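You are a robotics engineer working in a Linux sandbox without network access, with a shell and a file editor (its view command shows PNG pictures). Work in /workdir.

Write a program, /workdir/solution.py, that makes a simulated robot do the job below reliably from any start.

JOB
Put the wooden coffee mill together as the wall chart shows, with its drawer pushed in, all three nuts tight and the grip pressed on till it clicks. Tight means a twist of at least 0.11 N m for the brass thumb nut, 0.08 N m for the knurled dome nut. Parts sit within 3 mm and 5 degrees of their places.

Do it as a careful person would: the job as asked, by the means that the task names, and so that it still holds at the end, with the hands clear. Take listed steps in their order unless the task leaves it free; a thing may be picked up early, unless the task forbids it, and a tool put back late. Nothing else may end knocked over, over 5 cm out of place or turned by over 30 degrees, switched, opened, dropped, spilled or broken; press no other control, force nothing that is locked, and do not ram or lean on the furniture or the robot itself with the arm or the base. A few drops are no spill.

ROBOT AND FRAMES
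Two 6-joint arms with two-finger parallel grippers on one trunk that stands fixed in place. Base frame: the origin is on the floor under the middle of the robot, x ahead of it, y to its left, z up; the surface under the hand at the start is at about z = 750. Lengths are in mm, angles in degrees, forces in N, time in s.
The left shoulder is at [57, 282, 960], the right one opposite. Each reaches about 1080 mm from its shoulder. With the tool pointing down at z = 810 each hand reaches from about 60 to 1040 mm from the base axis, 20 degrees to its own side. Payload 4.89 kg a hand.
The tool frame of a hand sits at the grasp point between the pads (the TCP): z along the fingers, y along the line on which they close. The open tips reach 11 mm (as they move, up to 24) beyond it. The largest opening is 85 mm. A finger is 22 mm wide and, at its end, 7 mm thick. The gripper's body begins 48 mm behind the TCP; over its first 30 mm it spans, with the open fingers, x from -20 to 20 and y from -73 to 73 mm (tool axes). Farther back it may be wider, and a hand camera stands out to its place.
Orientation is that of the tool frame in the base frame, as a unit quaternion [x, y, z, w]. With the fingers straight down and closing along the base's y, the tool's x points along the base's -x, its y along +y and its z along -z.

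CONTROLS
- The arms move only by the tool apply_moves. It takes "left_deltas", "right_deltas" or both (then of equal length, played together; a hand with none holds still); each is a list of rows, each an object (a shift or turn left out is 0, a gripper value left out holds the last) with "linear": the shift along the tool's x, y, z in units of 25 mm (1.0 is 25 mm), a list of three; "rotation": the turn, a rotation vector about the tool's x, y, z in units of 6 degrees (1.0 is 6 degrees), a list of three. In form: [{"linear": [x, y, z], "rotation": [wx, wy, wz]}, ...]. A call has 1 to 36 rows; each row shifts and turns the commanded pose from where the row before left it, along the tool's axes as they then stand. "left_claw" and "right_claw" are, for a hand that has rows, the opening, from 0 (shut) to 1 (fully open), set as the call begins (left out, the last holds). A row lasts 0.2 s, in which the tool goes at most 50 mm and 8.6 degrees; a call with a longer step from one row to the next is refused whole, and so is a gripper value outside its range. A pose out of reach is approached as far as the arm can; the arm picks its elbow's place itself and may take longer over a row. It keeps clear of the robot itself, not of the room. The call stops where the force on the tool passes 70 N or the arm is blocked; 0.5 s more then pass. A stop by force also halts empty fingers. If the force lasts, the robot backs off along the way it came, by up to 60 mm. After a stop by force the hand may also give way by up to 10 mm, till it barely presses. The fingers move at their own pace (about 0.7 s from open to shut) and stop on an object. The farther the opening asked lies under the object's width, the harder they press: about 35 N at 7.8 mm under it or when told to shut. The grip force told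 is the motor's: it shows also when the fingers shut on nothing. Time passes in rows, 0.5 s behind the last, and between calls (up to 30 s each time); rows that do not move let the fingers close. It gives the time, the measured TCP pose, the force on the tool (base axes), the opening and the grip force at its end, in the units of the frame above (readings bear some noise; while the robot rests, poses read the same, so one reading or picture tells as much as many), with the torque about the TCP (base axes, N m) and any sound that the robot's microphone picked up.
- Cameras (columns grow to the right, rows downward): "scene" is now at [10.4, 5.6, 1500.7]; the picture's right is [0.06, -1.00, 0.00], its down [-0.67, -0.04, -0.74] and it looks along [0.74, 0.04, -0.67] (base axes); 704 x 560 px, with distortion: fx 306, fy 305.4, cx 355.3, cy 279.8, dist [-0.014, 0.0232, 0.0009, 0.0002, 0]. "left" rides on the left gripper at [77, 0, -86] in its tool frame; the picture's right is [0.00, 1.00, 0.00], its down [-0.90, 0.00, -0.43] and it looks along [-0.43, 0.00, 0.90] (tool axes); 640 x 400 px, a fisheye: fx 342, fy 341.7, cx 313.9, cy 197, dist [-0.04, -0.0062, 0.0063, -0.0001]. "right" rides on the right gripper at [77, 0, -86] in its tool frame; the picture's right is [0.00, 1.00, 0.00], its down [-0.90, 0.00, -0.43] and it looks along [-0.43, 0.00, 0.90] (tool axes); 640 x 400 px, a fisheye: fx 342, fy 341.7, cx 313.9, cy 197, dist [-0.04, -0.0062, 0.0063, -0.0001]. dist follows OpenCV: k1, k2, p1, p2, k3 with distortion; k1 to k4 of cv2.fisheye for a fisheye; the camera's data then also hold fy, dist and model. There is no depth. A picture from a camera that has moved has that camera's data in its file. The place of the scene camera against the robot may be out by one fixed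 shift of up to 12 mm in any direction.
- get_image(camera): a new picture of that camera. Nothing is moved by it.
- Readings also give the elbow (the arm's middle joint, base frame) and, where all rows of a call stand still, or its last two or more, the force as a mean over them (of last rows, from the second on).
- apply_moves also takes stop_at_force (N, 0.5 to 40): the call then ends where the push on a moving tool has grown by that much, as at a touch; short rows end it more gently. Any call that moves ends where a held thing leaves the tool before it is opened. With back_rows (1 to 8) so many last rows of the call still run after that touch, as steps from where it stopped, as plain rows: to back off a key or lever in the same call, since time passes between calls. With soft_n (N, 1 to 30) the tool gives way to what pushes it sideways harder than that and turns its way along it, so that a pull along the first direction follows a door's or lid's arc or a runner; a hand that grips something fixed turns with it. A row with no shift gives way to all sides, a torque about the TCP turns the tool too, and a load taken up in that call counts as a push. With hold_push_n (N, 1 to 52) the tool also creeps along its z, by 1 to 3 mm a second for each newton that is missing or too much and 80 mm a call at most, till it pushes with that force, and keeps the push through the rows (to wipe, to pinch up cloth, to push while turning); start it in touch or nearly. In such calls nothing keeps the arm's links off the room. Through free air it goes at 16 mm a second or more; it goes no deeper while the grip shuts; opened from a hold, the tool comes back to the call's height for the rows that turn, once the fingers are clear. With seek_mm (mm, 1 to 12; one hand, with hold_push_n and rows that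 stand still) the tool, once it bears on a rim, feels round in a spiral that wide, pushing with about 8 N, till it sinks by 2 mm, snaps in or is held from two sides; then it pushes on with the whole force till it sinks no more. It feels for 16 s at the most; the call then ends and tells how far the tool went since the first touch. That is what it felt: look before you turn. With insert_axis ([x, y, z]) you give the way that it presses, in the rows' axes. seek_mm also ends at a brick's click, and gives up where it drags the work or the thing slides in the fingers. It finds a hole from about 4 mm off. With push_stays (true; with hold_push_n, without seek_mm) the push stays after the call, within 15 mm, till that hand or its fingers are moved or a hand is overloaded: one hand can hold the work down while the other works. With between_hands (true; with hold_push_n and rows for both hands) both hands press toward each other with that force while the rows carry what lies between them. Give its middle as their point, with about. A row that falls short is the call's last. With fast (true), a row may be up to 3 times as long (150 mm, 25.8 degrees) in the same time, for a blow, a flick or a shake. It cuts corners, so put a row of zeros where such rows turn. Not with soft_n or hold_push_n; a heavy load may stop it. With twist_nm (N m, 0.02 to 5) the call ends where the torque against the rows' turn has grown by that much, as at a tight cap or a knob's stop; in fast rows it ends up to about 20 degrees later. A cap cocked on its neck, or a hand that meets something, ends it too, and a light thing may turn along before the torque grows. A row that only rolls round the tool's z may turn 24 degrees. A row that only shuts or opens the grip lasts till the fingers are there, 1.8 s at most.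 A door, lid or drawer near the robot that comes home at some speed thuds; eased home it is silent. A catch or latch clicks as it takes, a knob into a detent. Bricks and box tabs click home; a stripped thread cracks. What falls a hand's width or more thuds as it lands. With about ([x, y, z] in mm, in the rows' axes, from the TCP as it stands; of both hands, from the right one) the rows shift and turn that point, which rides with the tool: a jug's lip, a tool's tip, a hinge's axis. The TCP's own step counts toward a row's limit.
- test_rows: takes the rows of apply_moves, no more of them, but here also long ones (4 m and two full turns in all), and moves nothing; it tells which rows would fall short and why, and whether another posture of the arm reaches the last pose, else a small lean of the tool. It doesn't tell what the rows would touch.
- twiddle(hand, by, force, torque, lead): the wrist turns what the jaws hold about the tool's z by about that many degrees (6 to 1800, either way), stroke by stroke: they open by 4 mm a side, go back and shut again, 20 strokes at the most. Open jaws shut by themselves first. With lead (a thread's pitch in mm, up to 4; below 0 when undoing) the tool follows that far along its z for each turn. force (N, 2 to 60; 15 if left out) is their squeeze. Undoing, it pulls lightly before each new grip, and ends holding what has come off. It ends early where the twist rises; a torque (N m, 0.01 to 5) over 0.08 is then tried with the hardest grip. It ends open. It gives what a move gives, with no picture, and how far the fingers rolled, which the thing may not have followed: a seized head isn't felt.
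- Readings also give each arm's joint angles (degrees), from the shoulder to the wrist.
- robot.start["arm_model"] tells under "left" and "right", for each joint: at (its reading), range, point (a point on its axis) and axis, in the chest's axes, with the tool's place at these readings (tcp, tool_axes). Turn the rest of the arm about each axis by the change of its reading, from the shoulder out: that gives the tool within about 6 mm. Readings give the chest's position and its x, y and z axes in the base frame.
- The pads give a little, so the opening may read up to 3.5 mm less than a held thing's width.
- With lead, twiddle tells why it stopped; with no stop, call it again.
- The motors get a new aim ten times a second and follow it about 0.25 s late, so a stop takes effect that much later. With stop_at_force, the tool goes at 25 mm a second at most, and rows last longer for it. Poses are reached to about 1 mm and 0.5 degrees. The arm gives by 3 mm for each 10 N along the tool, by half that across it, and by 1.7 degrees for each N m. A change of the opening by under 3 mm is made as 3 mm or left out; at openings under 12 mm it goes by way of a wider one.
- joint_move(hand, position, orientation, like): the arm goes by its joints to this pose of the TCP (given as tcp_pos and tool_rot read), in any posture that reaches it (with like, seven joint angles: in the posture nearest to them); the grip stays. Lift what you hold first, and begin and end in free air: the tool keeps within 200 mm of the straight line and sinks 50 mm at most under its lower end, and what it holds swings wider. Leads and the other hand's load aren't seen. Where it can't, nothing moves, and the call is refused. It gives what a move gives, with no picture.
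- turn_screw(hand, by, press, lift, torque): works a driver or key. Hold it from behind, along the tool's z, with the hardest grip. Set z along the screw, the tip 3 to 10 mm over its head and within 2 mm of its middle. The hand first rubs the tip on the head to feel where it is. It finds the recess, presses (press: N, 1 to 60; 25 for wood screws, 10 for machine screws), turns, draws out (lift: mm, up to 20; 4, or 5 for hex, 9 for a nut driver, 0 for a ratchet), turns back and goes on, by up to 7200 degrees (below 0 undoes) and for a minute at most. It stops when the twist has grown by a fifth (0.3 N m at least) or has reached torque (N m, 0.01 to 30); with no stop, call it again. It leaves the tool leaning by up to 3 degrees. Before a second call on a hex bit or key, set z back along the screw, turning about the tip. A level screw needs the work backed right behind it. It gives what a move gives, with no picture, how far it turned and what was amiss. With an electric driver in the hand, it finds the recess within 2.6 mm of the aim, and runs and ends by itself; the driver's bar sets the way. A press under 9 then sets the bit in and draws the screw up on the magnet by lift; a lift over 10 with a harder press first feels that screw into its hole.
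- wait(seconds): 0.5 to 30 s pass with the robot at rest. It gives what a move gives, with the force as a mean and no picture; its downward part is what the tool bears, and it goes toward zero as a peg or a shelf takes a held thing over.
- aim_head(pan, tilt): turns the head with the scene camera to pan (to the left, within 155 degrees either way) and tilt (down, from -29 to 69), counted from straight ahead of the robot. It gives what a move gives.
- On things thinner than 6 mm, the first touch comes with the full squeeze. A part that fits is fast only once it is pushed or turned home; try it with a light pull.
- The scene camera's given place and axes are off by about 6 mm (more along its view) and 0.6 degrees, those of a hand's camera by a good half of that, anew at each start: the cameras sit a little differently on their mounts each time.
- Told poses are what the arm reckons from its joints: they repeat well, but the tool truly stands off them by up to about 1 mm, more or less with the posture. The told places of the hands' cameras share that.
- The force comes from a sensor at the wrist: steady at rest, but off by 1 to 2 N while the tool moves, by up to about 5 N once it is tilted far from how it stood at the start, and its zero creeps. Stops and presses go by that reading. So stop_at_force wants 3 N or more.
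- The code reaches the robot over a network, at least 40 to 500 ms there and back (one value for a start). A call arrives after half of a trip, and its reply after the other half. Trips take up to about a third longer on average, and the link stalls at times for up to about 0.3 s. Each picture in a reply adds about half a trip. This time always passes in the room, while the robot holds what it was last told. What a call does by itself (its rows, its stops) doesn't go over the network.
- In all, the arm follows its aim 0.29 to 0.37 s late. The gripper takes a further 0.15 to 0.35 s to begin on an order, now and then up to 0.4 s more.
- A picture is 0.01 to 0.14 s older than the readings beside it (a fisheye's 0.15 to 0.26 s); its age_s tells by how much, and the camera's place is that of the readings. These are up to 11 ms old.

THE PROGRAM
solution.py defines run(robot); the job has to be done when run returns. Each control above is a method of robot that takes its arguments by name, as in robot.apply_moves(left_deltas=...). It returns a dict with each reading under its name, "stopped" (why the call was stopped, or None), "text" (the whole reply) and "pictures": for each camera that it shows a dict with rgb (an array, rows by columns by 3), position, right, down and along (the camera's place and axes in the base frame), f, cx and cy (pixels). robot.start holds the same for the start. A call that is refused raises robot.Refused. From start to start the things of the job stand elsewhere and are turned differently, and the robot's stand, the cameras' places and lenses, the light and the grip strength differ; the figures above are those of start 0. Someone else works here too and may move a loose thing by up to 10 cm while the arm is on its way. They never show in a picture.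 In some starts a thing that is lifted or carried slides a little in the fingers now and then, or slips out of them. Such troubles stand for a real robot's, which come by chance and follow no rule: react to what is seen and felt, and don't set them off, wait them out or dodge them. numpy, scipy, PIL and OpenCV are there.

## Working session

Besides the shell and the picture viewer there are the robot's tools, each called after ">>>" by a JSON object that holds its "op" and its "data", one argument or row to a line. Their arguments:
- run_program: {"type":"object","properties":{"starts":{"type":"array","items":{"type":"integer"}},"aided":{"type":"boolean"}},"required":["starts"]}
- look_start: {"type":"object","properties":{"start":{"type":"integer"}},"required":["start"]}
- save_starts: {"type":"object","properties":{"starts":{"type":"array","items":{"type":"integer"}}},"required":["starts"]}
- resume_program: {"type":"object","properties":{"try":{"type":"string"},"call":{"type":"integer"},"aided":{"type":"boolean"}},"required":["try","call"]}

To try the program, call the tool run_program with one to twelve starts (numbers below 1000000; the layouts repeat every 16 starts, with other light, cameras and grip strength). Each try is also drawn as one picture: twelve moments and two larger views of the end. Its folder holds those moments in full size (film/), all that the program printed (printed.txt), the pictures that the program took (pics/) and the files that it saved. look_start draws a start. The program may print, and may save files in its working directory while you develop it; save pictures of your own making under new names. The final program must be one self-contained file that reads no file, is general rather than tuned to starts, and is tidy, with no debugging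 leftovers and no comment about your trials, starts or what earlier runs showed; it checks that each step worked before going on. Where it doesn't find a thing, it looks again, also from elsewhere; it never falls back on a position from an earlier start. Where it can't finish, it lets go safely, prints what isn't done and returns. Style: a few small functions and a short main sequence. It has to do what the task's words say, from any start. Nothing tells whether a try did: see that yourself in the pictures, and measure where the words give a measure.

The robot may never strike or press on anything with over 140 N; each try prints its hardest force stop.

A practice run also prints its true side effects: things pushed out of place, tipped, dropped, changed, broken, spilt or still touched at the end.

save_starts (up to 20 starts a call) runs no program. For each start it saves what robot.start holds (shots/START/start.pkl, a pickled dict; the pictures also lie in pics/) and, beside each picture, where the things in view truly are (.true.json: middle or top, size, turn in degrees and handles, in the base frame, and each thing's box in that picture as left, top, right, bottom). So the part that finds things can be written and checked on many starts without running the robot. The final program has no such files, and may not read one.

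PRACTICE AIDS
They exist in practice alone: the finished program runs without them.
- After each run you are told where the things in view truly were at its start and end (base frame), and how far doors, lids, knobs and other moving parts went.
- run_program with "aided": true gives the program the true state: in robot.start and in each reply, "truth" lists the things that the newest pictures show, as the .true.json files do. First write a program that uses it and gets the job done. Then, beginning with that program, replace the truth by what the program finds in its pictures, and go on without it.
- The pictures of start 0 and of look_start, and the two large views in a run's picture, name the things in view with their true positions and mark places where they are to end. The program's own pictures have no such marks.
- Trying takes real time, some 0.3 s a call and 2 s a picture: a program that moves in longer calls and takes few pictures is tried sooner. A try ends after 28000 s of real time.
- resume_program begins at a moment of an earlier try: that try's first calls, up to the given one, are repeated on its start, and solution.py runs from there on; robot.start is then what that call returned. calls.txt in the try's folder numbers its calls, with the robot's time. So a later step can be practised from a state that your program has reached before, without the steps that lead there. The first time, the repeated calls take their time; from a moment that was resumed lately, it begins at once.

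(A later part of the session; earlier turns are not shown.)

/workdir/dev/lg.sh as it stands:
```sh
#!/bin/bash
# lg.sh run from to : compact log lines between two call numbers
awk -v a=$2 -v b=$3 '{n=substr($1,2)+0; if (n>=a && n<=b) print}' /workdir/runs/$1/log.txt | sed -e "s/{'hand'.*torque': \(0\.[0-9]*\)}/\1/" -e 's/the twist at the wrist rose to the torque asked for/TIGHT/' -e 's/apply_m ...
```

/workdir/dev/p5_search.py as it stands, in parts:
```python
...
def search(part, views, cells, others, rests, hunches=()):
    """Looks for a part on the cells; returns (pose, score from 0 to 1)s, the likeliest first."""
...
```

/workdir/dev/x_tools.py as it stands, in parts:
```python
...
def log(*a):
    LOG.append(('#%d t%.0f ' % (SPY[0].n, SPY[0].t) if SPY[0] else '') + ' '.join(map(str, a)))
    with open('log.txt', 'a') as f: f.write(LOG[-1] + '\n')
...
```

```bash
cd /workdir/dev; ./lg.sh 025_start82 38 135 230
```

```text
#43 t96 mill True 0.61 moved [-0.1 -0.2] [687.2 70.2 750. ][ 0. 0. -1.1] ERR [-0.8 -0.8 1. ] (true z750.0 yaw -90.0 tilt 0)
#43 t96 plan drawer left 3.1 [805. 240. 799.] y-0 t15 tips [ 26.4 -40. 21.8]
#47 t102 find drawer True need 0.25 [0.5, 0.43, 0.0] [785.3 280.3 754. ][ 0. 0. -0.2] ERR [-0.9 -0.8 0.2] (true z754.0 yaw -90.0 tilt 0)
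#47 t102 plan drawer left 3.1 [805. 240. 799.] y-0 t15 tips [ 26.4 -40. 21.8]
#55 t116 load drawer True [0.63, 0.48] shift [-1. 0.2 1.2] turn [ 0.1 -0.4 0.2] gap 4.9 ERR [-0.2 -0.7 -0.6] (true z764.0 yaw -91.0 tilt 0)
#62 t129 {saf: 3.5} [601.3 31.6 808.8] F [ 0.5 1.7 -3.4] | row 18 (left hand): touch
#68 t135 mill True 0.77 moved [-0.5 -0.3] [686.6 69.9 750. ][ 0. 0. -0.8] ERR [-1.4 -1.1 1. ] (true z750.0 yaw -90.0 tilt 0)
#68 t135 gap 54.3 0.55 ERR [52.9 -1.8 0.2] (true z754.0 yaw -90.0 tilt 6)
#71 t142 {saf: 4} [531.8 72.1 797.5] F [1.3 1.1 0.3] | row 7 (left hand): touch
#76 t147 mill True 0.71 moved [0.5 0.3] [687.1 70.2 750. ][ 0. 0. -0.3] ERR [-0.9 -0.8 1. ] (true z750.0 yaw -90.0 tilt 0)
#76 t147 gap 54.3 0.59 ERR [53.3 -1.7 0.2] (true z754.0 yaw -90.0 tilt 6)
#79 t153 {saf: 4} [533.8 71. 798.2] F [ 0.8 1. -0.4] | row 8 (left hand): touch
#84 t158 mill True 0.69 moved [-0.2 -0.2] [686.8 70. 750. ][ 0. 0. -0.1] ERR [-1.2 -1. 1. ] (true z750.0 yaw -90.0 tilt 0)
#84 t158 gap 52.5 0.55 ERR [52.1 -1.9 0.2] (true z754.0 yaw -90.0 tilt 6)
#87 t165 {saf: 4} [535.9 70.8 798.2] F [0.8 1.1 0.8] | row 8 (left hand): touch
#88 t166 MISHAP the drawer does not go home | last fit 0.55
#92 t170 mill True 0.70 moved [0.4 0.1] [687.2 70.1 750. ][ 0. 0. -0.4] ERR [-0.8 -0.9 1. ] (true z750.0 yaw -90.0 tilt 0)
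#92 t170 gap 51.0 0.55 ERR [50.4 -1.7 0.2] (true z754.0 yaw -90.0 tilt 6)
#95 t176 {saf: 4} [534.5 71.6 797.5] F [1.4 0.9 0.1] | row 6 (left hand): touch
#100 t182 mill True 0.70 moved [-0.4 -0. ] [686.8 70.1 750. ][ 0. 0. -0.2] ERR [-1.2 -0.9 1. ] (true z750.0 yaw -90.0 tilt 0)
#100 t182 gap 46.7 0.58 ERR [50. -1.8 0.2] (true z754.0 yaw -90.0 tilt 6)
#103 t188 {saf: 4} [534. 70.6 797.5] F [ 1.2 1.1 -0.2] | row 5 (left hand): touch
#108 t193 mill True 0.68 moved [-0.2 -0.2] [686.6 69.9 750. ][ 0. 0. -0.3] ERR [-1.4 -1.1 1. ] (true z750.0 yaw -90.0 tilt 0)
#108 t193 gap 46.4 0.59 ERR [49.8 -2. 0.2] (true z754.0 yaw -90.0 tilt 6)
#111 t199 {saf: 4} [534.8 70.6 797.8] F [1.4 1.1 0. ] | row 5 (left hand): touch
#112 t200 MISHAP the drawer does not go home | last fit 0.59
#116 t204 mill True 0.70 moved [0.2 0.5] [686.8 70.4 750. ][0. 0. 0.] ERR [-1.2 -0.6 1. ] (true z750.0 yaw -90.0 tilt 0)
#116 t204 gap 46.0 0.61 ERR [50.1 -1.6 0.2] (true z754.0 yaw -90.0 tilt 6)
#119 t210 {saf: 4} [537.3 70.5 797.1] F [1.2 0.8 0.1] | row 6 (left hand): touch
#124 t215 mill True 0.71 moved [ 0.5 -0.1] [687.3 70.4 750. ][0. 0. 0.] ERR [-0.7 -0.6 1. ] (true z750.0 yaw -90.0 tilt 0)
#124 t215 gap 44.4 0.56 ERR [45.6 -1.6 -0.8] (true z755.0 yaw -90.0 tilt 6)
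#127 t221 {saf: 4} [538.8 70.3 797.3] F [1.4 1.1 0.3] | row 6 (left hand): touch
#132 t226 mill True 0.70 moved [ 2.1 -0.1] [689.4 70.3 750. ][0. 0. 0.] ERR [-0.6 -0.7 1. ] (true z750.0 yaw -90.0 tilt 0)
#132 t226 gap 44.9 0.54 ERR [45.7 -0.7 -0.8] (true z755.0 yaw -90.0 tilt 6)
#135 t232 {saf: 4} [542.8 70.6 798.8] F [1.3 1. 2.6] | row 7 (left hand): touch
```

```bash
cd /workdir/runs; n=$(grep -m1 'STEP press' 025_start91/log.txt | cut -d' ' -f1 | tr -d '#'); ../dev/lg.sh 025_start91 $n 2000 220 | head -50
```

```text
#410 t1138 STEP press_grip_on grip wall 2184
#414 t1145 mill True 0.62 moved [ 1.4 -0.7] [583.3 14.3 750. ][ 0. 0. -0.8] ERR [ 0.3 -0.7 1. ] (true z750.0 yaw -91.0 tilt 0)
#423 t1165 mill True 0.63 moved [-0.3 -0.2] [583. 14.1 750. ][ 0. 0. -1.1] ERR [ 0. -0.9 1. ] (true z750.0 yaw -91.0 tilt 0)
#431 t1180 mill True 0.65 moved [0. 0.4] [583.1 14.5 750. ][ 0. 0. -1.1] ERR [ 0.1 -0.5 1. ] (true z750.0 yaw -91.0 tilt 0)
#431 t1180 plan grip right 7.2 [ 488. -229. 777.] y40 t45 tips [ 3.1 0. 18.9]
#434 t1187 find grip True need 0.25 [0.42, 0.0] [ 517.2 -206.3 762.3][ 104.1 37.2 -104.8] ERR [ 2.5 1.2 -0.7] (true z750.0 yaw -141.0 tilt 91)
#434 t1187 plan grip right 7.5 [ 489. -229. 777.] y39 t45 tips [ 2.3 0. 19.8]
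#440 t1198 {} [ 531.2 -145.4 978.4] F [-0.2 0.1 -0.4] | heard: thud / row 6 (right hand): the held thing left the tool
#440 t1198 MISHAP the grip slipped out of the fingers | last fit 0.81
#441 t1200 {'right_claw': 0.10588235294117647} [ 531.5 -145.2 978.3] F [ 0. 0.3 -0.2] | heard: thud, thud, thud, thud
#444 t1203 find grip False need 0.4 [0.0] None 
#446 t1204 find grip False need 0.4 [0.0] None 
#463 t1227 find grip False need 0.25 [0.39, 0.39, 0.38, 0.38] [827. 261.8 758.1][ 91.8 22.9 -122.9] ERR [707.3 929. 749.9] (true z-9.0 yaw -73.0 tilt 73)
#463 t1227 MISHAP the grip is nowhere to be seen | last fit 0.53
#466 t1233 find grip False need 0.4 [0.0] None 
#468 t1235 find grip False need 0.4 [0.0] None 
#485 t1257 find grip False need 0.25 [0.39, 0.39, 0.37, 0.37] [828.2 254.6 759.1][ 104. 16.2 -130.1] ERR [706.7 924.9 749.6] (true z-9.0 yaw -73.0 tilt 73)
#485 t1257 MISHAP the grip is nowhere to be seen | last fit 0.60
#488 t1264 find grip False need 0.4 [0.0] None 
#490 t1265 find grip False need 0.4 [0.0] None 
#508 t1288 find grip False need 0.25 [0.39, 0.39, 0.38, 0.38] [828.1 255.3 757.3][ 96.7 13. -134.9] ERR [707.1 926. 749.6] (true z-9.0 yaw -73.0 tilt 73)
#508 t1288 MISHAP the grip is nowhere to be seen | last fit 0.49
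#511 t1294 find grip False need 0.4 [0.0] None 
#514 t1297 find grip False need 0.4 [0.0] None 
#531 t1319 find grip False need 0.25 [0.39, 0.39, 0.38, 0.38] [825.9 263.1 763.1][ 105.7 33.6 -108.3] ERR [706.4 928.6 750.4] (true z-9.0 yaw -73.0 tilt 73)
#531 t1319 MISHAP the grip is nowhere to be seen | last fit 0.66
#534 t1325 find grip False need 0.4 [0.0] None 
#536 t1327 find grip False need 0.4 [0.0] None 
#553 t1349 find grip False need 0.25 [0.38, 0.37, 0.37, 0.36] [827.1 262.1 758.8][ 93.9 24.7 -120.6] ERR [707.4 928.9 749.8] (true z-9.0 yaw -73.0 tilt 73)
#553 t1349 MISHAP the grip is nowhere to be seen | last fit 0.56
#553 t1349 MISHAP giving up on the grip | last fit 0.56
#557 t1358 END wall 2479
```

```bash
cd /workdir/runs; for r in 025_* 023_*; do echo == $r; n=$(grep -m1 'STEP stack spindle' $r/log.txt | cut -d' ' -f1 | tr -d '#'); ../dev/lg.sh $r 45 ${n:-70} 150 | grep -E 'gap [0-9-]+\.[0-9] [01]|saf: (3.5|4)|load drawer' | sed -e 's/(left hand)//' -e 's/(true z/(/' | tail -7; done
```

```text
== 025_start82
#55 t116 load drawer True [0.63, 0.48] shift [-1. 0.2 1.2] turn [ 0.1 -0.4 0.2] gap 4.9 ERR [-0.2 -0.7 -0.6] (764.0 yaw -91.0 tilt 0)
#62 t129 {saf: 3.5} [601.3 31.6 808.8] F [ 0.5 1.7 -3.4] | row 18 : touch
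#68 t135 gap 54.3 0.55 ERR [52.9 -1.8 0.2] (754.0 yaw -90.0 tilt 6)
== 025_start83
#73 t156 load drawer True [0.62, 0.46] shift [-0.5 -0.1 0.7] turn [ 0.2 -0.1 0.1] gap 5.0 ERR [ 0. -0.8 -0.1] (765.0 yaw -90.0 tilt 0)
#86 t177 gap 38.9 0.79 ERR [39.7 0.3 -0.8] (762.0 yaw -90.0 tilt 0)
#89 t185 {saf: 4} [582.2 69.7 798. ] F [0.1 1. 0.6] | row 19 : touch
#94 t191 gap -0.2 0.74 ERR [ 0.4 -0.2 -0.8] (762.0 yaw -90.0 tilt 0)
== 025_start84
#55 t131 load drawer True [0.53, 0.4] shift [-0.3 0.6 0.2] turn [ 0. -0.4 0.2] gap 4.7 ERR [ 0.2 -0.6 -0.2] (766.0 yaw -90.0 tilt 0)
#68 t153 gap 38.6 0.70 ERR [41. -1.3 -0.8] (762.0 yaw -90.0 tilt 0)
#71 t162 {saf: 4} [580.1 -30.5 797.3] F [ 2.8 -0.2 0.5] | row 19 : touch
#76 t167 gap 0.5 0.69 ERR [ 1.1 -0.3 -0.8] (762.0 yaw -90.0 tilt 0)
== 025_start88
#70 t175 load drawer True [0.63, 0.47] shift [-0.6 0.3 -0.2] turn [-0.1 -0.7 0.4] gap 4.8 ERR [ 1.2 -0. -0. ] (765.0 yaw -90.0 tilt 0)
#83 t200 gap 39.4 0.83 ERR [41.2 -0.1 -0.8] (762.0 yaw -90.0 tilt 0)
#86 t210 {saf: 4} [630.1 19.2 797. ] F [0.2 0.3 0.1] | row 19 : touch
#91 t216 gap 2.7 0.74 ERR [ 1.1 0.1 -0.8] (762.0 yaw -90.0 tilt 0)
== 025_start91
#70 t146 load drawer False [0.39, 0.68] shift [1.5 0. 3.7] turn [ 0.1 1.3 -0. ] gap 4.8 ERR [ 0.6 -0.8 -0.1] (760.0 yaw -89.0 tilt 2)
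#83 t166 gap 38.9 0.79 ERR [41.2 -0.5 -0.8] (762.0 yaw -89.0 tilt 0)
#86 t174 {saf: 4} [480.2 16.6 798.3] F [-0.3 1. 1.5] | row 19 : touch
#91 t180 gap 0.2 0.72 ERR [ 1.2 -0.1 -0.8] (762.0 yaw -90.0 tilt 0)
== 025_start92
#69 t146 load drawer True [0.61, 0.42] shift [-1.2 0.7 1.5] turn [ 0.2 -0.6 0.3] gap 4.8 ERR [ 0.8 -0.4 -0.4] (765.0 yaw -91.0 tilt 0)
#82 t166 gap 40.6 0.78 ERR [42.9 0.1 -0.8] (758.0 yaw -89.0 tilt 4)
#85 t175 {saf: 4} [631.1 67.8 796.6] F [ 0.2 1.3 -0.3] | row 19 : touch
#90 t180 gap 1.1 0.79 ERR [-1.4 -1.8 -0.8] (762.0 yaw -90.0 tilt 0)
== 025_start93
#56 t127 load drawer True [0.65, 0.52] shift [-0. 1. 0.1] turn [-0.1 -0.3 -0.1] gap 4.8 ERR [ 0.4 -0.9 -0.5] (764.0 yaw -90.0 tilt 0)
#63 t138 {saf: 3.5} [583.9 29.9 807.2] F [ 0.4 -0.8 -0.1] | row 10 : touch
#64 t140 {saf: 3.5} [593.5 30.1 806.5] F [-0.2 -0.9 -0.6] | row 7 : touch
#71 t149 gap 39.7 0.73 ERR [41.1 -0.8 -0.8] (762.0 yaw -90.0 tilt 0)
#74 t157 {saf: 4} [580.9 69.1 797.9] F [-0.7 0.2 0.8] | row 19 : touch
#79 t162 gap 2.1 0.68 ERR [-0.7 -0.9 -0.8] (762.0 yaw -90.0 tilt 0)
== 025_start94
#55 t146 load drawer False [0.28, 0.55] shift [ 2.3 -0.2 15.2] turn [-0. -0.8 0.4] gap 4.8 ERR [ 0.9 0.2 -1.9] (750.0 yaw -91.0 tilt 1)
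#62 t159 {saf: 3.5} [571.3 -69.6 821.4] F [0.2 0.6 0. ] | row 3 : touch
#83 t198 load drawer True [0.62, 0.46] shift [0.4 0.4 0.4] turn [ 0. -0.6 -0. ] gap 4.8 ERR [ 0.9 -0.1 -0. ] (765.0 yaw -89.0 tilt 0)
#96 t223 gap 39.7 0.60 ERR [43.7 -1.2 0.2] (753.0 yaw -89.0 tilt 6)
#105 t240 gap -3.1 0.51 ERR [-4.3 -1.2 -0.8] (762.0 yaw -86.0 tilt 0)
== 023_start64
#171 t305 {saf: 3.5} [557.6 76.7 807.9] F [-0.7 -1.1 -0.9] | row 7 : touch
#176 t312 load drawer True [0.61, 0.62] shift [ 0.3 -0.1 0.1] turn [-0.1 -0.4 0.1] gap 4.8 ERR [ 0.1 -0.2 0.7] (763.0 yaw -140.0 tilt 1)
#177 t315 {saf: 4} [566. 339.9 796.6] F [-0.1 -0.8 0.1] | row 7 : touch
#197 t348 load drawer True [0.64, 0.68] shift [ 0.3 -0.5 0.3] turn [-0. 0.7 0.2] gap 4.8 ERR [ 1.2 -0.2 0.2] (761.0 yaw -88.0 tilt 0)
#205 t362 gap 40.1 0.77 ERR [41.6 -0. -0.8] (762.0 yaw -88.0 tilt 0)
#208 t370 {saf: 4} [585.9 118.3 797.8] F [-0.7 -2. 0.7] | row 19 : touch
#213 t375 gap 2.2 0.70 ERR [ 0.2 0.6 -0.8] (762.0 yaw -89.0 tilt 0)
== 023_start65
#46 t123 {saf: 4} [652.9 206.3 776.7] F [ 0.3 -0.2 0.2] | row 7 : touch
#62 t153 {saf: 4} [ 647.9 -271.7 778.7] F [0.8 0.3 1. ] | row 7 (right hand): touch
#94 t216 load drawer True [0.7, 0.7] shift [-0.8 0.6 0.9] turn [ 0.2 -0.2 0.2] gap 4.8 ERR [ 0.3 -0.2 -0.8] (761.0 yaw -90.0 tilt 0)
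#102 t235 gap 43.1 0.57 ERR [43.4 0. -0.8] (758.0 yaw -90.0 tilt 4)
#105 t245 {saf: 4} [632.5 -32.6 797.8] F [-1.4 1.3 2. ] | row 20 : touch
#110 t251 gap 1.0 0.68 ERR [ 0.5 0.6 -0.8] (762.0 yaw -90.0 tilt 0)
== 023_start70
#104 t207 load drawer True [0.66, 0.66] shift [ 0.5 -0.5 0.1] turn [-0.1 0.1 -0.2] gap 4.8 ERR [-0.1 0.3 0.4] (761.0 yaw -90.0 tilt 0)
#112 t223 gap 42.1 0.75 ERR [44.2 -0.7 -0.8] (758.0 yaw -90.0 tilt 4)
#115 t232 {saf: 4} [582.8 -75.2 798.7] F [-2.8 -1.9 -1.4] | row 20 : touch
#120 t237 gap 0.5 0.74 ERR [-0.8 0. -0.8] (762.0 yaw -90.0 tilt 0)
== 023_start71
#66 t139 {saf: 3.5} [553.2 -70.8 807.5] F [-0.3 -0.5 -1.5] | row 7 : touch
#71 t146 load drawer True [0.59, 0.59] shift [0. 0.1 0.3] turn [-0. 0.1 0.2] gap 4.9 ERR [-0.4 -0. -1.1] (764.0 yaw -140.0 tilt 1)
#72 t148 {saf: 4} [566. 191.6 796.1] F [ 0.1 -0.9 -0.6] | row 7 : touch
#92 t180 load drawer True [0.66, 0.66] shift [-0.1 0.1 0.9] turn [-0. -0.5 0.3] gap 4.9 ERR [ 0.6 -0. -0.7] (761.0 yaw -91.0 tilt 0)
#100 t195 gap 39.8 0.72 ERR [41.3 -0.5 -0.8] (762.0 yaw -90.0 tilt 0)
#103 t203 {saf: 4} [583.5 -29.7 796.8] F [ 0.3 0.2 -1. ] | row 19 : touch
#108 t208 gap 2.5 0.66 ERR [ 1.4 0.1 -0.8] (762.0 yaw -90.0 tilt 0)
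== 023_start73
#86 t169 load drawer False [0.46, 0.57] shift [ 1.9 -0.1 5.4] turn [0.1 4.5 0.2] gap 4.8 ERR [-0. -1.2 -0.7] (754.0 yaw -140.0 tilt 5)
#87 t171 {saf: 4} [503. 341.7 800.7] F [-0.8 -1. -1.1] | row 5 : touch
#107 t204 load drawer False [0.47, 0.6] shift [ 1.6 -0.3 5.2] turn [-0.1 2.3 -0.1] gap 4.8 ERR [ 1.6 -0.9 -1.4] (756.0 yaw -91.0 tilt 1)
#109 t208 {saf: 3.5} [499.8 161.5 811.7] F [-1.1 -1.3 -0.7] | row 9 : touch
#117 t222 gap 42.1 0.74 ERR [44.3 -0.5 -0.8] (757.0 yaw -91.0 tilt 4)
#120 t230 {saf: 4} [524.3 119. 796.1] F [ 0.2 -1.6 0.8] | row 20 : touch
#125 t235 gap 0.3 0.74 ERR [-0.3 0.4 -0.8] (762.0 yaw -90.0 tilt 0)
== 023_start74
#127 t254 load drawer True [0.65, 0.65] shift [ 0.1 -0.3 0.6] turn [-0. -0.2 -0.1] gap 4.8 ERR [-0.3 0.2 -0.5] (761.0 yaw -90.0 tilt 0)
#129 t258 {saf: 3.5} [504.1 159.7 805.9] F [ 0. -0.4 -0.6] | row 7 : touch
#131 t261 {saf: 3.5} [503.8 158.7 805.9] F [-0.7 -0.2 -0.5] | row 7 : touch
#133 t264 {saf: 3.5} [511.9 158.9 808.2] F [-1.3 -0.5 -0.8] | row 10 : touch
#141 t280 gap 41.3 0.72 ERR [41.8 -2.4 -0.8] (758.0 yaw -91.0 tilt 4)
#144 t289 {saf: 4} [533.6 119. 797.8] F [ 0.4 -0.1 0.6] | row 20 : touch
#149 t294 gap -0.7 0.68 ERR [-1.4 -1.2 -0.8] (762.0 yaw -90.0 tilt 0)
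== 023_start75
#82 t174 {saf: 3.5} [454.6 -25.4 806.6] F [-0.9 0.5 -1.4] | row 10 : touch
#87 t181 load drawer True [0.66, 0.66] shift [-0.3 0. 0.2] turn [0.1 0.3 0.1] gap 4.7 ERR [ 0.8 -0.7 -1. ] (766.0 yaw -140.0 tilt 0)
#88 t184 {saf: 4} [459.2 237.1 793.9] F [-0.1 0.3 0. ] | row 7 : touch
#108 t220 load drawer True [0.66, 0.66] shift [0.3 0.7 0.2] turn [ 0.1 -0.3 0.2] gap 4.7 ERR [ 0.8 -0.1 -0.1] (761.0 yaw -90.0 tilt 0)
#116 t236 gap 43.9 0.63 ERR [44.4 -1. -0.8] (758.0 yaw -90.0 tilt 4)
#119 t245 {saf: 4} [477.6 14.9 798.7] F [-1.9 0.3 -0.8] | row 20 : touch
#124 t250 gap -0.2 0.75 ERR [-1. -0.9 -0.8] (762.0 yaw -90.0 tilt 0)
== 023_start79
#63 t142 {saf: 3.5} [ 591.1 -121.6 806.6] F [-0.5 -0.3 0.2] | row 7 : touch
#68 t149 load drawer False [0.42, 0.55] shift [ 1.5 -0.2 7.1] turn [-0. 7. 0.3] gap 4.8 ERR [-0.3 0.1 -1.4] (753.0 yaw -140.0 tilt 5)
#69 t151 {saf: 4} [613.2 144.4 799. ] F [ 0. -0.9 1.1] | row 5 : touch
#89 t185 load drawer True [0.65, 0.65] shift [-0.5 -0.1 0.9] turn [-0. -0.3 -0.2] gap 4.8 ERR [ 0.3 0.4 -1.3] (762.0 yaw -90.0 tilt 0)
#97 t200 gap 40.5 0.77 ERR [42.5 -0.2 -0.8] (757.0 yaw -90.0 tilt 4)
#100 t208 {saf: 4} [622.9 -78.7 797.6] F [-2.3 -1.1 1.8] | row 19 : touch
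#105 t214 gap 0.3 0.71 ERR [-2.5 1. -0.8] (762.0 yaw -90.0 tilt 0)
```

```bash
cd /workdir/runs; grep -h -B1 -A3 'slipped out' 02[35]_*/log.txt 02[01]_*/log.txt 019*/log.txt | grep -E 'left the tool|slipped' | cut -c1-150 | sed 's/  */ /g'
```

```text
#784 t1727 apply_moves {} [605.1 -66.2 978.7] F [-0.1 -0.1 -0.1] | heard: thud / stopped in row 4 (right hand): the held thing left the tool
#784 t1727 MISHAP the grip slipped out of the fingers | last fit 0.67
#198 t444 apply_moves {} [653.1 206. 963.9] F [-0.2 0.4 0.2] | heard: thud / stopped in row 5 (left hand): the held thing left the tool
#198 t444 MISHAP the left thumb nut slipped out of the fingers | last fit 0.55
#69 t143 apply_moves {} [571.5 -96.2 946.9] F [-1.2 -0.9 -0.6] | heard: thud / stopped in row 10 (left hand): the held thing left the tool
#69 t143 MISHAP the drawer slipped out of the fingers | last fit 0.66
#85 t173 apply_moves {} [506.8 5.4 939. ] F [0.6 0.5 0. ] | stopped in row 4 (left hand): the held thing left the tool
#85 t173 MISHAP the drawer slipped out of the fingers | last fit 0.03
#354 t905 apply_moves {} [713.7 2.8 937.2] F [-1.1 -0.6 0.5] | stopped in row 5 (right hand): the held thing left the tool
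#354 t905 MISHAP the setting wheel slipped out of the fingers | last fit 0.79
#436 t1216 apply_moves {'stop_at_force': 7} [ 614.3 -158. 799.2] F [-0.4 0.4 -1.3] | stopped in row 5 (right hand): the held thing left the too
#436 t1216 MISHAP the grip slipped out of the fingers | last fit 0.51
#195 t358 apply_moves {'stop_at_force': 6} [584.2 62.5 935.4] F [ 0.2 -0.5 1.2] | stopped in row 9 (left hand): the held thing left the tool
#195 t358 MISHAP the left thumb nut slipped out of the fingers | last fit 0.69
#440 t1198 apply_moves {} [ 531.2 -145.4 978.4] F [-0.2 0.1 -0.4] | heard: thud / stopped in row 6 (right hand): the held thing left the tool
#440 t1198 MISHAP the grip slipped out of the fingers | last fit 0.81
#62 t159 MISHAP the drawer slipped out of the fingers | last fit 0.55
#182 t409 apply_moves {} [793.6 86.7 909. ] F [-0.4 0.2 0.7] | stopped in row 4 (left hand): the held thing left the tool
#182 t409 MISHAP the bridge slipped out of the fingers | last fit 0.60
#388 t1103 apply_moves {'stop_at_force': 7} [ 813.6 -164.1 801.1] F [-0.5 0. 0.1] | stopped in row 5 (right hand): the held thing left the too
#388 t1103 MISHAP the crank slipped out of the fingers | last fit 0.76
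#156 t317 apply_moves {} [ 895.3 -114.9 944.6] F [-0.4 0.1 -1. ] | stopped in row 5 (right hand): the held thing left the tool
#156 t317 MISHAP the grinding ring slipped out of the fingers | last fit 0.60
#65 t162 apply_moves {} [805.7 239.7 817.4] F [-0.2 -0.6 -1. ] | stopped in row 3 (left hand): the held thing left the tool
#65 t162 MISHAP the drawer slipped out of the fingers | last fit 0.60
```

```bash
cd /workdir/runs; grep -H ' load ' 02[0135]_*/log.txt 019*/log.txt | python3 -c "
import sys,re
n=0
for l in sys.stdin:
    m=re.search(r'shift \[(.*?)\] turn \[(.*?)\]',l); s=[float(x) for x in m[1].split()]; n+=1
    e=re.search(r'ERR \[(.*?)\]',l); e=[float(x) for x in e[1].split()] if e else [0,0,0]
    if 'False' in l or max(map(abs,s))>2.2 or abs(e[2])>2.5: print(re.sub(' +',' ',l.strip().replace('/log.txt',''))[:175])
print(n)
"; grep -H 'find_mill' 02[0135]_*/log.txt 019*/log.txt | awk -F'#' '{split($2,a," "); if (a[1]>30) print}' | cut -c1-170
```

```text
020_start35:#182 t413 load left thumb nut False [0.64, 0.74] shift [ 1.9 0.1 -2.2] turn [-0. 2.8 0. ] gap 19.2 ERR [-1.7 1.3 2.3] (true z896.0 yaw 112.0 tilt 1)
020_start35:#468 t1430 load grip False [0.31, 0.72] shift [ 1. -0.5 4.2] turn [ 0. -7.7 -0. ] gap 26.4 ERR [ 0.4 -0.7 -0. ] (true z940.0 yaw -166.0 tilt 6)
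020_start38:#119 t222 load spindle False [0.57, 0.72] shift [-4. -0.8 4.2] turn [-0.2 3.2 0. ] gap 11.6 ERR [ 1.6 2.5 -4.1] (true z902.0 yaw -90.0 tilt 0)
020_start38:#122 t225 load spindle True [0.7, 0.74] shift [-0.2 -0.1 -0.2] turn [ 0.1 -0.5 -0. ] gap 11.6 ERR [ 2.7 3.4 -4.6] (true z905.0 yaw -90.0 tilt 3)
020_start38:#124 t229 load spindle True [0.77, 0.71] shift [ 0.3 -0. -0.1] turn [ 0. 0.1 -0. ] gap 11.6 ERR [ 1.9 3. -3.5] (true z849.0 yaw -90.0 tilt 2)
020_start38:#126 t232 load spindle True [0.76, 0.65] shift [ 0.2 -0.1 -0. ] turn [ 0. 0.2 -0. ] gap 11.6 ERR [ 1.6 2.9 -3.5] (true z826.0 yaw -90.0 tilt 2)
020_start38:#274 t744 load spacer False [0.58, 0.67] shift [-6.1 0.1 9.5] turn [ 0. 5.5 -0. ] gap 16.0 ERR [ 3.9 4.4 -9.7] (true z934.0 yaw 137.0 tilt 0)
020_start38:#277 t747 load spacer True [0.66, 0.66] shift [ 0. -0. -0.1] turn [ 0. 0.1 -0. ] gap 16.0 ERR [ 4.1 5.6 -9.3] (true z943.0 yaw 138.0 tilt 5)
020_start38:#279 t748 load spacer True [0.67, 0.67] shift [ 0.2 0.1 -0.1] turn [ 0. 0. -0.] gap 16.0 ERR [ 5. 4.4 -9.2] (true z942.0 yaw 138.0 tilt 5)
020_start38:#281 t751 load spacer True [0.63, 0.62] shift [ 0.2 -0. -0.1] turn [ 0. 0.1 -0. ] gap 16.0 ERR [ 4.8 4.9 -9.5] (true z937.0 yaw 138.0 tilt 5)
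020_start38:#297 t793 load spacer True [0.56, 0.59] shift [ 0.1 -0.1 0.1] turn [ 0. -0.1 -0. ] gap 16.0 ERR [ 3.8 5.3 -9.3] (true z884.0 yaw 139.0 tilt 1)
020_start38:#310 t811 load setting wheel False [0.51, 0.59] shift [-1.4 0.8 2.5] turn [-0. 0.4 0. ] gap 27.6 ERR [ 1.3 0.3 -3. ] (true z937.0 yaw -157.0 tilt 1)
020_start40:#109 t213 load spindle False [0.52, 0.65] shift [-2.6 0.3 3.7] turn [ 0. 1.2 -0. ] gap 11.5 ERR [ 0.9 2.2 -3.4] (true z902.0 yaw -89.0 tilt 0)
020_start40:#112 t216 load spindle True [0.62, 0.65] shift [-0.3 -0.1 0.3] turn [ 0. -0.2 -0. ] gap 11.5 ERR [ 1. 1.9 -3.3] (true z905.0 yaw -89.0 tilt 1)
020_start40:#114 t220 load spindle True [0.67, 0.67] shift [ 0. -0.1 0. ] turn [ 0. 0.2 -0. ] gap 11.5 ERR [ 1. 1.5 -4.2] (true z850.0 yaw -89.0 tilt 1)
020_start40:#116 t222 load spindle True [0.67, 0.63] shift [-0.1 0.1 0.2] turn [-0. 0.2 0. ] gap 11.5 ERR [ 1.6 2. -3.6] (true z826.0 yaw -89.0 tilt 1)
020_start40:#274 t740 load spacer False [0.54, 0.64] shift [-2.1 0.3 3.1] turn [-0. 3.3 0. ] gap 16.1 ERR [ 1. 1.9 -3.2] (true z933.0 yaw -88.0 tilt 0)
020_start40:#277 t742 load spacer True [0.65, 0.69] shift [ 0. -0. 0.1] turn [-0. 0.2 0. ] gap 16.1 ERR [ 0.5 2.2 -3.1] (true z937.0 yaw -88.0 tilt 3)
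020_start40:#279 t744 load spacer True [0.62, 0.6] shift [-0. 0. 0.] turn [-0. 0.1 0. ] gap 16.1 ERR [ 0.7 2. -2.8] (true z936.0 yaw -89.0 tilt 4)
020_start40:#281 t745 load spacer True [0.64, 0.63] shift [-0.1 0. 0.1] turn [-0. 0.1 0. ] gap 16.1 ERR [ 0.9 2. -3.4] (true z931.0 yaw -88.0 tilt 4)
020_start40:#297 t780 load spacer True [0.54, 0.54] shift [-0. 0.1 -0.2] turn [-0. 0.1 0. ] gap 16.1 ERR [ 1. 2.2 -3.5] (true z884.0 yaw -88.0 tilt 0)
020_start44:#325 t884 load dome nut False [0.65, 0.78] shift [ 2.3 -0.3 -2.7] turn [ 0. 1.4 -0. ] gap 21.6 ERR [-0.5 -0.9 3.4] (true z929.0 yaw -119.0 tilt 0)
020_start44:#328 t887 load dome nut True [0.78, 0.78] shift [ 0.2 -0. -0.2] turn [ 0. 0.1 -0. ] gap 21.6 ERR [-0.9 -1. 3.5] (true z936.0 yaw -119.0 tilt 1)
020_start44:#330 t889 load dome nut True [0.77, 0.77] shift [ 0.1 -0. -0.1] turn [ 0. 0.1 -0. ] gap 21.6 ERR [-0.8 -1. 3.5] (true z929.0 yaw -119.0 tilt 1)
020_start44:#332 t891 load dome nut True [0.75, 0.74] shift [ 0.1 0.1 -0.1] turn [-0. 0.1 0. ] gap 21.6 ERR [-0.9 -1.3 3.7] (true z927.0 yaw -119.0 tilt 1)
020_start44:#351 t931 load dome nut True [0.64, 0.65] shift [ 0.1 -0. -0.2] turn [-0. 0.1 0. ] gap 21.3 ERR [-0.6 -1.3 3.4] (true z936.0 yaw -113.0 tilt 1)
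020_start44:#353 t933 load dome nut False [0.59, 0.7] shift [-2.1 0.1 1.1] turn [ 0. 12.1 -0. ] gap 21.3 ERR [1. 0.5 1.1] (true z931.0 yaw -113.0 tilt 1)
021_start55:#87 t174 load spindle False [0.54, 0.7] shift [ 0.2 -0.3 9.7] turn [-0.1 0.5 0. ] gap 11.8 ERR [-0. -0.1 4.2] (true z888.0 yaw -90.0 tilt 1)
021_start55:#90 t177 load spindle True [0.73, 0.66] shift [-0. -0. -0.] turn [-0.1 0.1 0. ] gap 11.8 ERR [0.8 0.2 4.1] (true z898.0 yaw -90.0 tilt 1)
021_start55:#92 t181 load spindle True [0.65, 0.69] shift [ 0.3 0. -0. ] turn [ 0. 0.2 -0. ] gap 11.8 ERR [0.4 0.5 4.1] (true z841.0 yaw -90.0 tilt 1)
021_start55:#94 t183 load spindle True [0.62, 0.64] shift [-0.1 -0.1 0. ] turn [ 0. -0. -0.] gap 11.8 ERR [0.7 0.5 4.5] (true z818.0 yaw -90.0 tilt 1)
021_start55:#175 t325 load left thumb nut False [0.6, 0.7] shift [ 1. 0.2 -1.2] turn [ 0. 3.8 -0. ] gap 19.8 ERR [-1.1 1.2 0.7] (true z934.0 yaw -69.0 tilt 0)
023_start64:#68 t139 load drawer False [0.43, 0.6] shift [2. 0.1 5.8] turn [-0.1 4.8 0.2] gap 4.8 ERR [-0.4 -0.2 0.8] (true z752.0 yaw -140.0 tilt 5)
023_start64:#104 t196 load drawer False [0.54, 0.63] shift [ 1.4 -0.1 3.9] turn [0. 3.3 0.1] gap 4.8 ERR [ 0.5 -0.4 -0.6] (true z760.0 yaw -139.0 tilt 2)
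023_start64:#140 t254 load drawer False [0.46, 0.61] shift [ 1.8 -0.1 4. ] turn [-0. 3. 0.1] gap 4.8 ERR [-0. -0.4 0.2] (true z757.0 yaw -140.0 tilt 2)
023_start64:#491 t1085 load dome nut False [0.61, 0.7] shift [ 0. 0.5 -1.4] turn [-0. 4. 0.] gap 21.6 ERR [-0.4 -0. 1.1] (true z940.0 yaw -14.0 tilt 0)
023_start64:#567 t1359 load grip False [0.62, 0.79] shift [ 2.9 0. -1.2] turn [ 0. 20.1 0. ] gap 26.9 ERR [-0. -1.2 1.5] (true z947.0 yaw 137.0 tilt 2)
023_start71:#206 t370 load left thumb nut False [0.64, 0.74] shift [ 0.5 0.4 -0.2] turn [ 0. 4.2 -0. ] gap 20.9 ERR [-0.9 1. 0.5] (true z935.0 yaw -131.0 tilt 0)
023_start71:#377 t905 load dome nut False [0.59, 0.72] shift [ 0.7 0. -2.6] turn [ 0. 0.2 -0. ] gap 22.0 ERR [-0.9 -0.8 3. ] (true z938.0 yaw 129.0 tilt 0)
023_start71:#379 t906 load dome nut True [0.78, 0.78] shift [ 0.4 -0. -0.5] turn [ 0. 0.1 -0. ] gap 22.0 ERR [-1.4 -1.2 3.5] (true z936.0 yaw 129.0 tilt 0)
023_start71:#381 t908 load dome nut True [0.69, 0.65] shift [ 0.2 -0.1 -0.3] turn [0. 0. 0.] gap 22.0 ERR [-1.5 -1.5 3.2] (true z930.0 yaw 130.0 tilt 0)
023_start71:#383 t910 load dome nut True [0.7, 0.7] shift [ 0.1 -0. -0.3] turn [-0. 0. 0.] gap 22.0 ERR [-1.3 -1.4 3.5] (true z927.0 yaw 130.0 tilt 0)
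023_start73:#86 t169 load drawer False [0.46, 0.57] shift [ 1.9 -0.1 5.4] turn [0.1 4.5 0.2] gap 4.8 ERR [-0. -1.2 -0.7] (true z754.0 yaw -140.0 tilt 5)
023_start73:#107 t204 load drawer False [0.47, 0.6] shift [ 1.6 -0.3 5.2] turn [-0.1 2.3 -0.1] gap 4.8 ERR [ 1.6 -0.9 -1.4] (true z756.0 yaw -91.0 tilt 1)
023_start73:#423 t1010 load dome nut False [0.44, 0.71] shift [ 0.9 -0. -1.4] turn [-0. 12.1 0. ] gap 21.7 ERR [-0.3 -0.8 1.5] (true z942.0 yaw -105.0 tilt 1)
023_start74:#408 t1012 load dome nut False [0.66, 0.74] shift [ 0.5 -0. -0.9] turn [-0. 12. 0.] gap 22.1 ERR [-0.7 -1.1 0.9] (true z938.0 yaw -2.0 tilt 0)
023_start75:#231 t442 load left thumb nut False [0.63, 0.73] shift [ 0.9 0.1 -1.1] turn [ 0. 3.9 -0. ] gap 19.5 ERR [-0.3 0.2 1. ] (true z900.0 yaw -69.0 tilt 1)
023_start75:#415 t1019 load dome nut False [0.55, 0.63] shift [ 0.4 0.9 -1.1] turn [-0. 16. 0.] gap 22.1 ERR [-0.2 0. 0.5] (true z938.0 yaw -135.0 tilt 1)
023_start79:#53 t127 load drawer True [0.54, 0.59] shift [-0.5 0.2 0.5] turn [ 0.1 -0.5 0. ] gap 4.8 ERR [-1.3 0.7 2.8] (true z756.0 yaw -90.0 tilt 2)
023_start79:#68 t149 load drawer False [0.42, 0.55] shift [ 1.5 -0.2 7.1] turn [-0. 7. 0.3] gap 4.8 ERR [-0.3 0.1 -1.4] (true z753.0 yaw -140.0 tilt 5)
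025_start84:#89 t193 load spindle False [0.61, 0.66] shift [-1.2 0.2 2.6] turn [0. 0.2 0. ] gap 11.7 ERR [ 0.6 1.6 -2.9] (true z901.0 yaw -90.0 tilt 0)
025_start84:#94 t200 load spindle True [0.74, 0.66] shift [-0.2 -0. 0.2] turn [ 0.1 0.2 -0. ] gap 11.7 ERR [ 1.9 1.2 -3. ] (true z847.0 yaw -90.0 tilt 1)
025_start84:#151 t308 load bridge False [0.64, 0.69] shift [-1.6 0.2 3.5] turn [-0. -2.5 -0.1] gap 21.8 ERR [-0.4 2.1 -4.1] (true z934.0 yaw 90.0 tilt 0)
025_start84:#156 t317 load bridge True [0.73, 0.56] shift [ 0.2 0. -0.4] turn [-0. 0.4 -0.1] gap 21.8 ERR [ 0.1 -1.1 -2.6] (true z934.0 yaw -90.0 tilt 2)
025_start91:#70 t146 load drawer False [0.39, 0.68] shift [1.5 0. 3.7] turn [ 0.1 1.3 -0. ] gap 4.8 ERR [ 0.6 -0.8 -0.1] (true z760.0 yaw -89.0 tilt 2)
025_start91:#103 t203 load spindle True [0.56, 0.53] shift [ 0.1 -0.2 -0.2] turn [-0. 0.4 0. ] gap 11.6 ERR [-0.4 -0.2 2.7] (true z900.0 yaw -90.0 tilt 0)
025_start91:#105 t207 load spindle False [0.57, 0.7] shift [-0.5 -0.3 4.3] turn [-0.2 0.1 0. ] gap 11.6 ERR [ 0.7 0.2 -0.8] (true z842.0 yaw -90.0 tilt 1)
025_start93:#91 t185 load spindle False [0.52, 0.6] shift [-0.9 -0.4 2.6] turn [-0.1 0.3 0. ] gap 11.5 ERR [ 0.4 -0.1 -2.5] (true z902.0 yaw -91.0 tilt 1)
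025_start93:#94 t187 load spindle True [0.65, 0.61] shift [-0.4 -0. 0.1] turn [-0.1 0.6 0. ] gap 11.5 ERR [ 0.8 1.3 -2.8] (true z904.0 yaw -91.0 tilt 1)
025_start93:#96 t192 load spindle True [0.62, 0.58] shift [-0.1 -0.1 0.2] turn [-0. 0.4 0. ] gap 11.5 ERR [ 1. 1. -3.3] (true z849.0 yaw -91.0 tilt 1)
025_start93:#98 t194 load spindle True [0.63, 0.57] shift [-0.2 -0.1 0.2] turn [ 0.1 0.1 -0. ] gap 11.5 ERR [ 1.7 0.6 -3. ] (true z825.0 yaw -91.0 tilt 1)
025_start94:#55 t146 load drawer False [0.28, 0.55] shift [ 2.3 -0.2 15.2] turn [-0. -0.8 0.4] gap 4.8 ERR [ 0.9 0.2 -1.9] (true z750.0 yaw -91.0 tilt 1)
025_start94:#119 t277 load spindle False [0.61, 0.69] shift [-1.2 -0.1 2.8] turn [-0.2 0.1 0. ] gap 11.6 ERR [ 1.4 1.1 -2.8] (true z901.0 yaw -87.0 tilt 0)
025_start94:#123 t282 load spindle True [0.69, 0.63] shift [-0.4 0. 0.3] turn [-0.1 0.1 0. ] gap 11.6 ERR [ 2.1 1.5 -3.4] (true z904.0 yaw -87.0 tilt 0)
025_start94:#125 t287 load spindle True [0.7, 0.62] shift [ 0.1 -0.1 -0.2] turn [ 0. 0.1 -0. ] gap 11.6 ERR [ 1.7 1.4 -3.5] (true z849.0 yaw -86.0 tilt 0)
025_start94:#127 t290 load spindle True [0.66, 0.64] shift [-0. 0. -0.] turn [ 0. 0.2 -0. ] gap 11.6 ERR [ 1.6 1.6 -2.7] (true z826.0 yaw -86.0 tilt 0)
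025_start94:#196 t434 load bridge True [0.56, 0.38] shift [ 0.3 -0.1 -1.3] turn [-0. -1.5 0.1] gap 22.0 ERR [ 0.1 -6.2 -6.1] (true z943.0 yaw -86.0 tilt 1)
025_start94:#198 t437 load bridge True [0.58, 0.45] shift [ 0.6 0. -0.3] turn [ 0. -0.3 0.1] gap 22.0 ERR [ 0.4 -4.6 -5.1] (true z938.0 yaw -86.0 tilt 1)
025_start94:#202 t443 load bridge True [0.54, 0.47] shift [ 0.2 -0. -0.3] turn [-0. 0. -0.] gap 22.0 ERR [-0. -5.3 -5.7] (true z939.0 yaw -86.0 tilt 1)
025_start94:#204 t446 load bridge True [0.58, 0.48] shift [ 0.5 -0.1 -0.5] turn [ 0. 0.2 -0.1] gap 22.0 ERR [ 0.1 -4.7 -4.7] (true z937.0 yaw -86.0 tilt 1)
025_start94:#208 t452 load bridge True [0.63, 0.5] shift [ 0.4 -0.1 -0.7] turn [-0. 0.4 -0.1] gap 22.0 ERR [ 0.4 -3.8 -4.1] (true z939.0 yaw -86.0 tilt 1)
025_start94:#210 t454 load bridge True [0.67, 0.49] shift [ 0.7 0. -0.8] turn [ 0. 0.3 -0.1] gap 22.0 ERR [ 0.6 -3.3 -3.8] (true z937.0 yaw -86.0 tilt 1)
025_start94:#216 t463 load bridge True [0.69, 0.54] shift [ 0.2 0. -0.3] turn [-0. 0.1 -0. ] gap 22.0 ERR [-0.1 -2. -3. ] (true z935.0 yaw -87.0 tilt 1)
025_start94:#402 t1132 load crank False [0.55, 0.6] shift [-0.9 -0.1 2.2] turn [-0. -3.6 0.1] gap 12.0 ERR [ 2.2 -0.4 -2.7] (true z935.0 yaw -12.0 tilt 0)
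025_start94:#405 t1136 load crank True [0.59, 0.57] shift [0.1 0. 0.2] turn [-0. 0.4 0. ] gap 12.0 ERR [ 2.4 0. -2.9] (true z934.0 yaw -11.0 tilt 4)
025_start94:#407 t1138 load crank True [0.61, 0.54] shift [-0.2 0.1 0.3] turn [-0. 0. 0.1] gap 12.0 ERR [ 2.1 -0.1 -3.8] (true z933.0 yaw -12.0 tilt 3)
025_start94:#409 t1141 load crank True [0.62, 0.53] shift [-0.3 -0. 0.1] turn [0. 0.2 0. ] gap 12.0 ERR [ 2.6 -0.1 -3.1] (true z929.0 yaw -11.0 tilt 3)
019_start35:#160 t370 load bridge False [0.49, 0.73] shift [ 4.2 -0. -5. ] turn [ 0. -0.7 -0.2] gap 22.1 ERR [-1. 0.4 -1.7] (true z941.0 yaw -89.0 tilt 0)
847
020_start38/log.txt:#428 t1138   find_mill True [0.4, 0.39, 0.32] [691.9 -77.3 750. ][ 0.   0.  -0.5] ERR [-0.1 -0.3  1. ] (true z750.0 yaw -90.0 tilt 0)
025_start94/log.txt:#117 t266   find_mill True [0.4, 0.4, 0.4] [700.9 -30.8 750. ][0.  0.  2.9] ERR [ 0.9 -3.8  1. ] (true z750.0 yaw -87.0 tilt 0)
```

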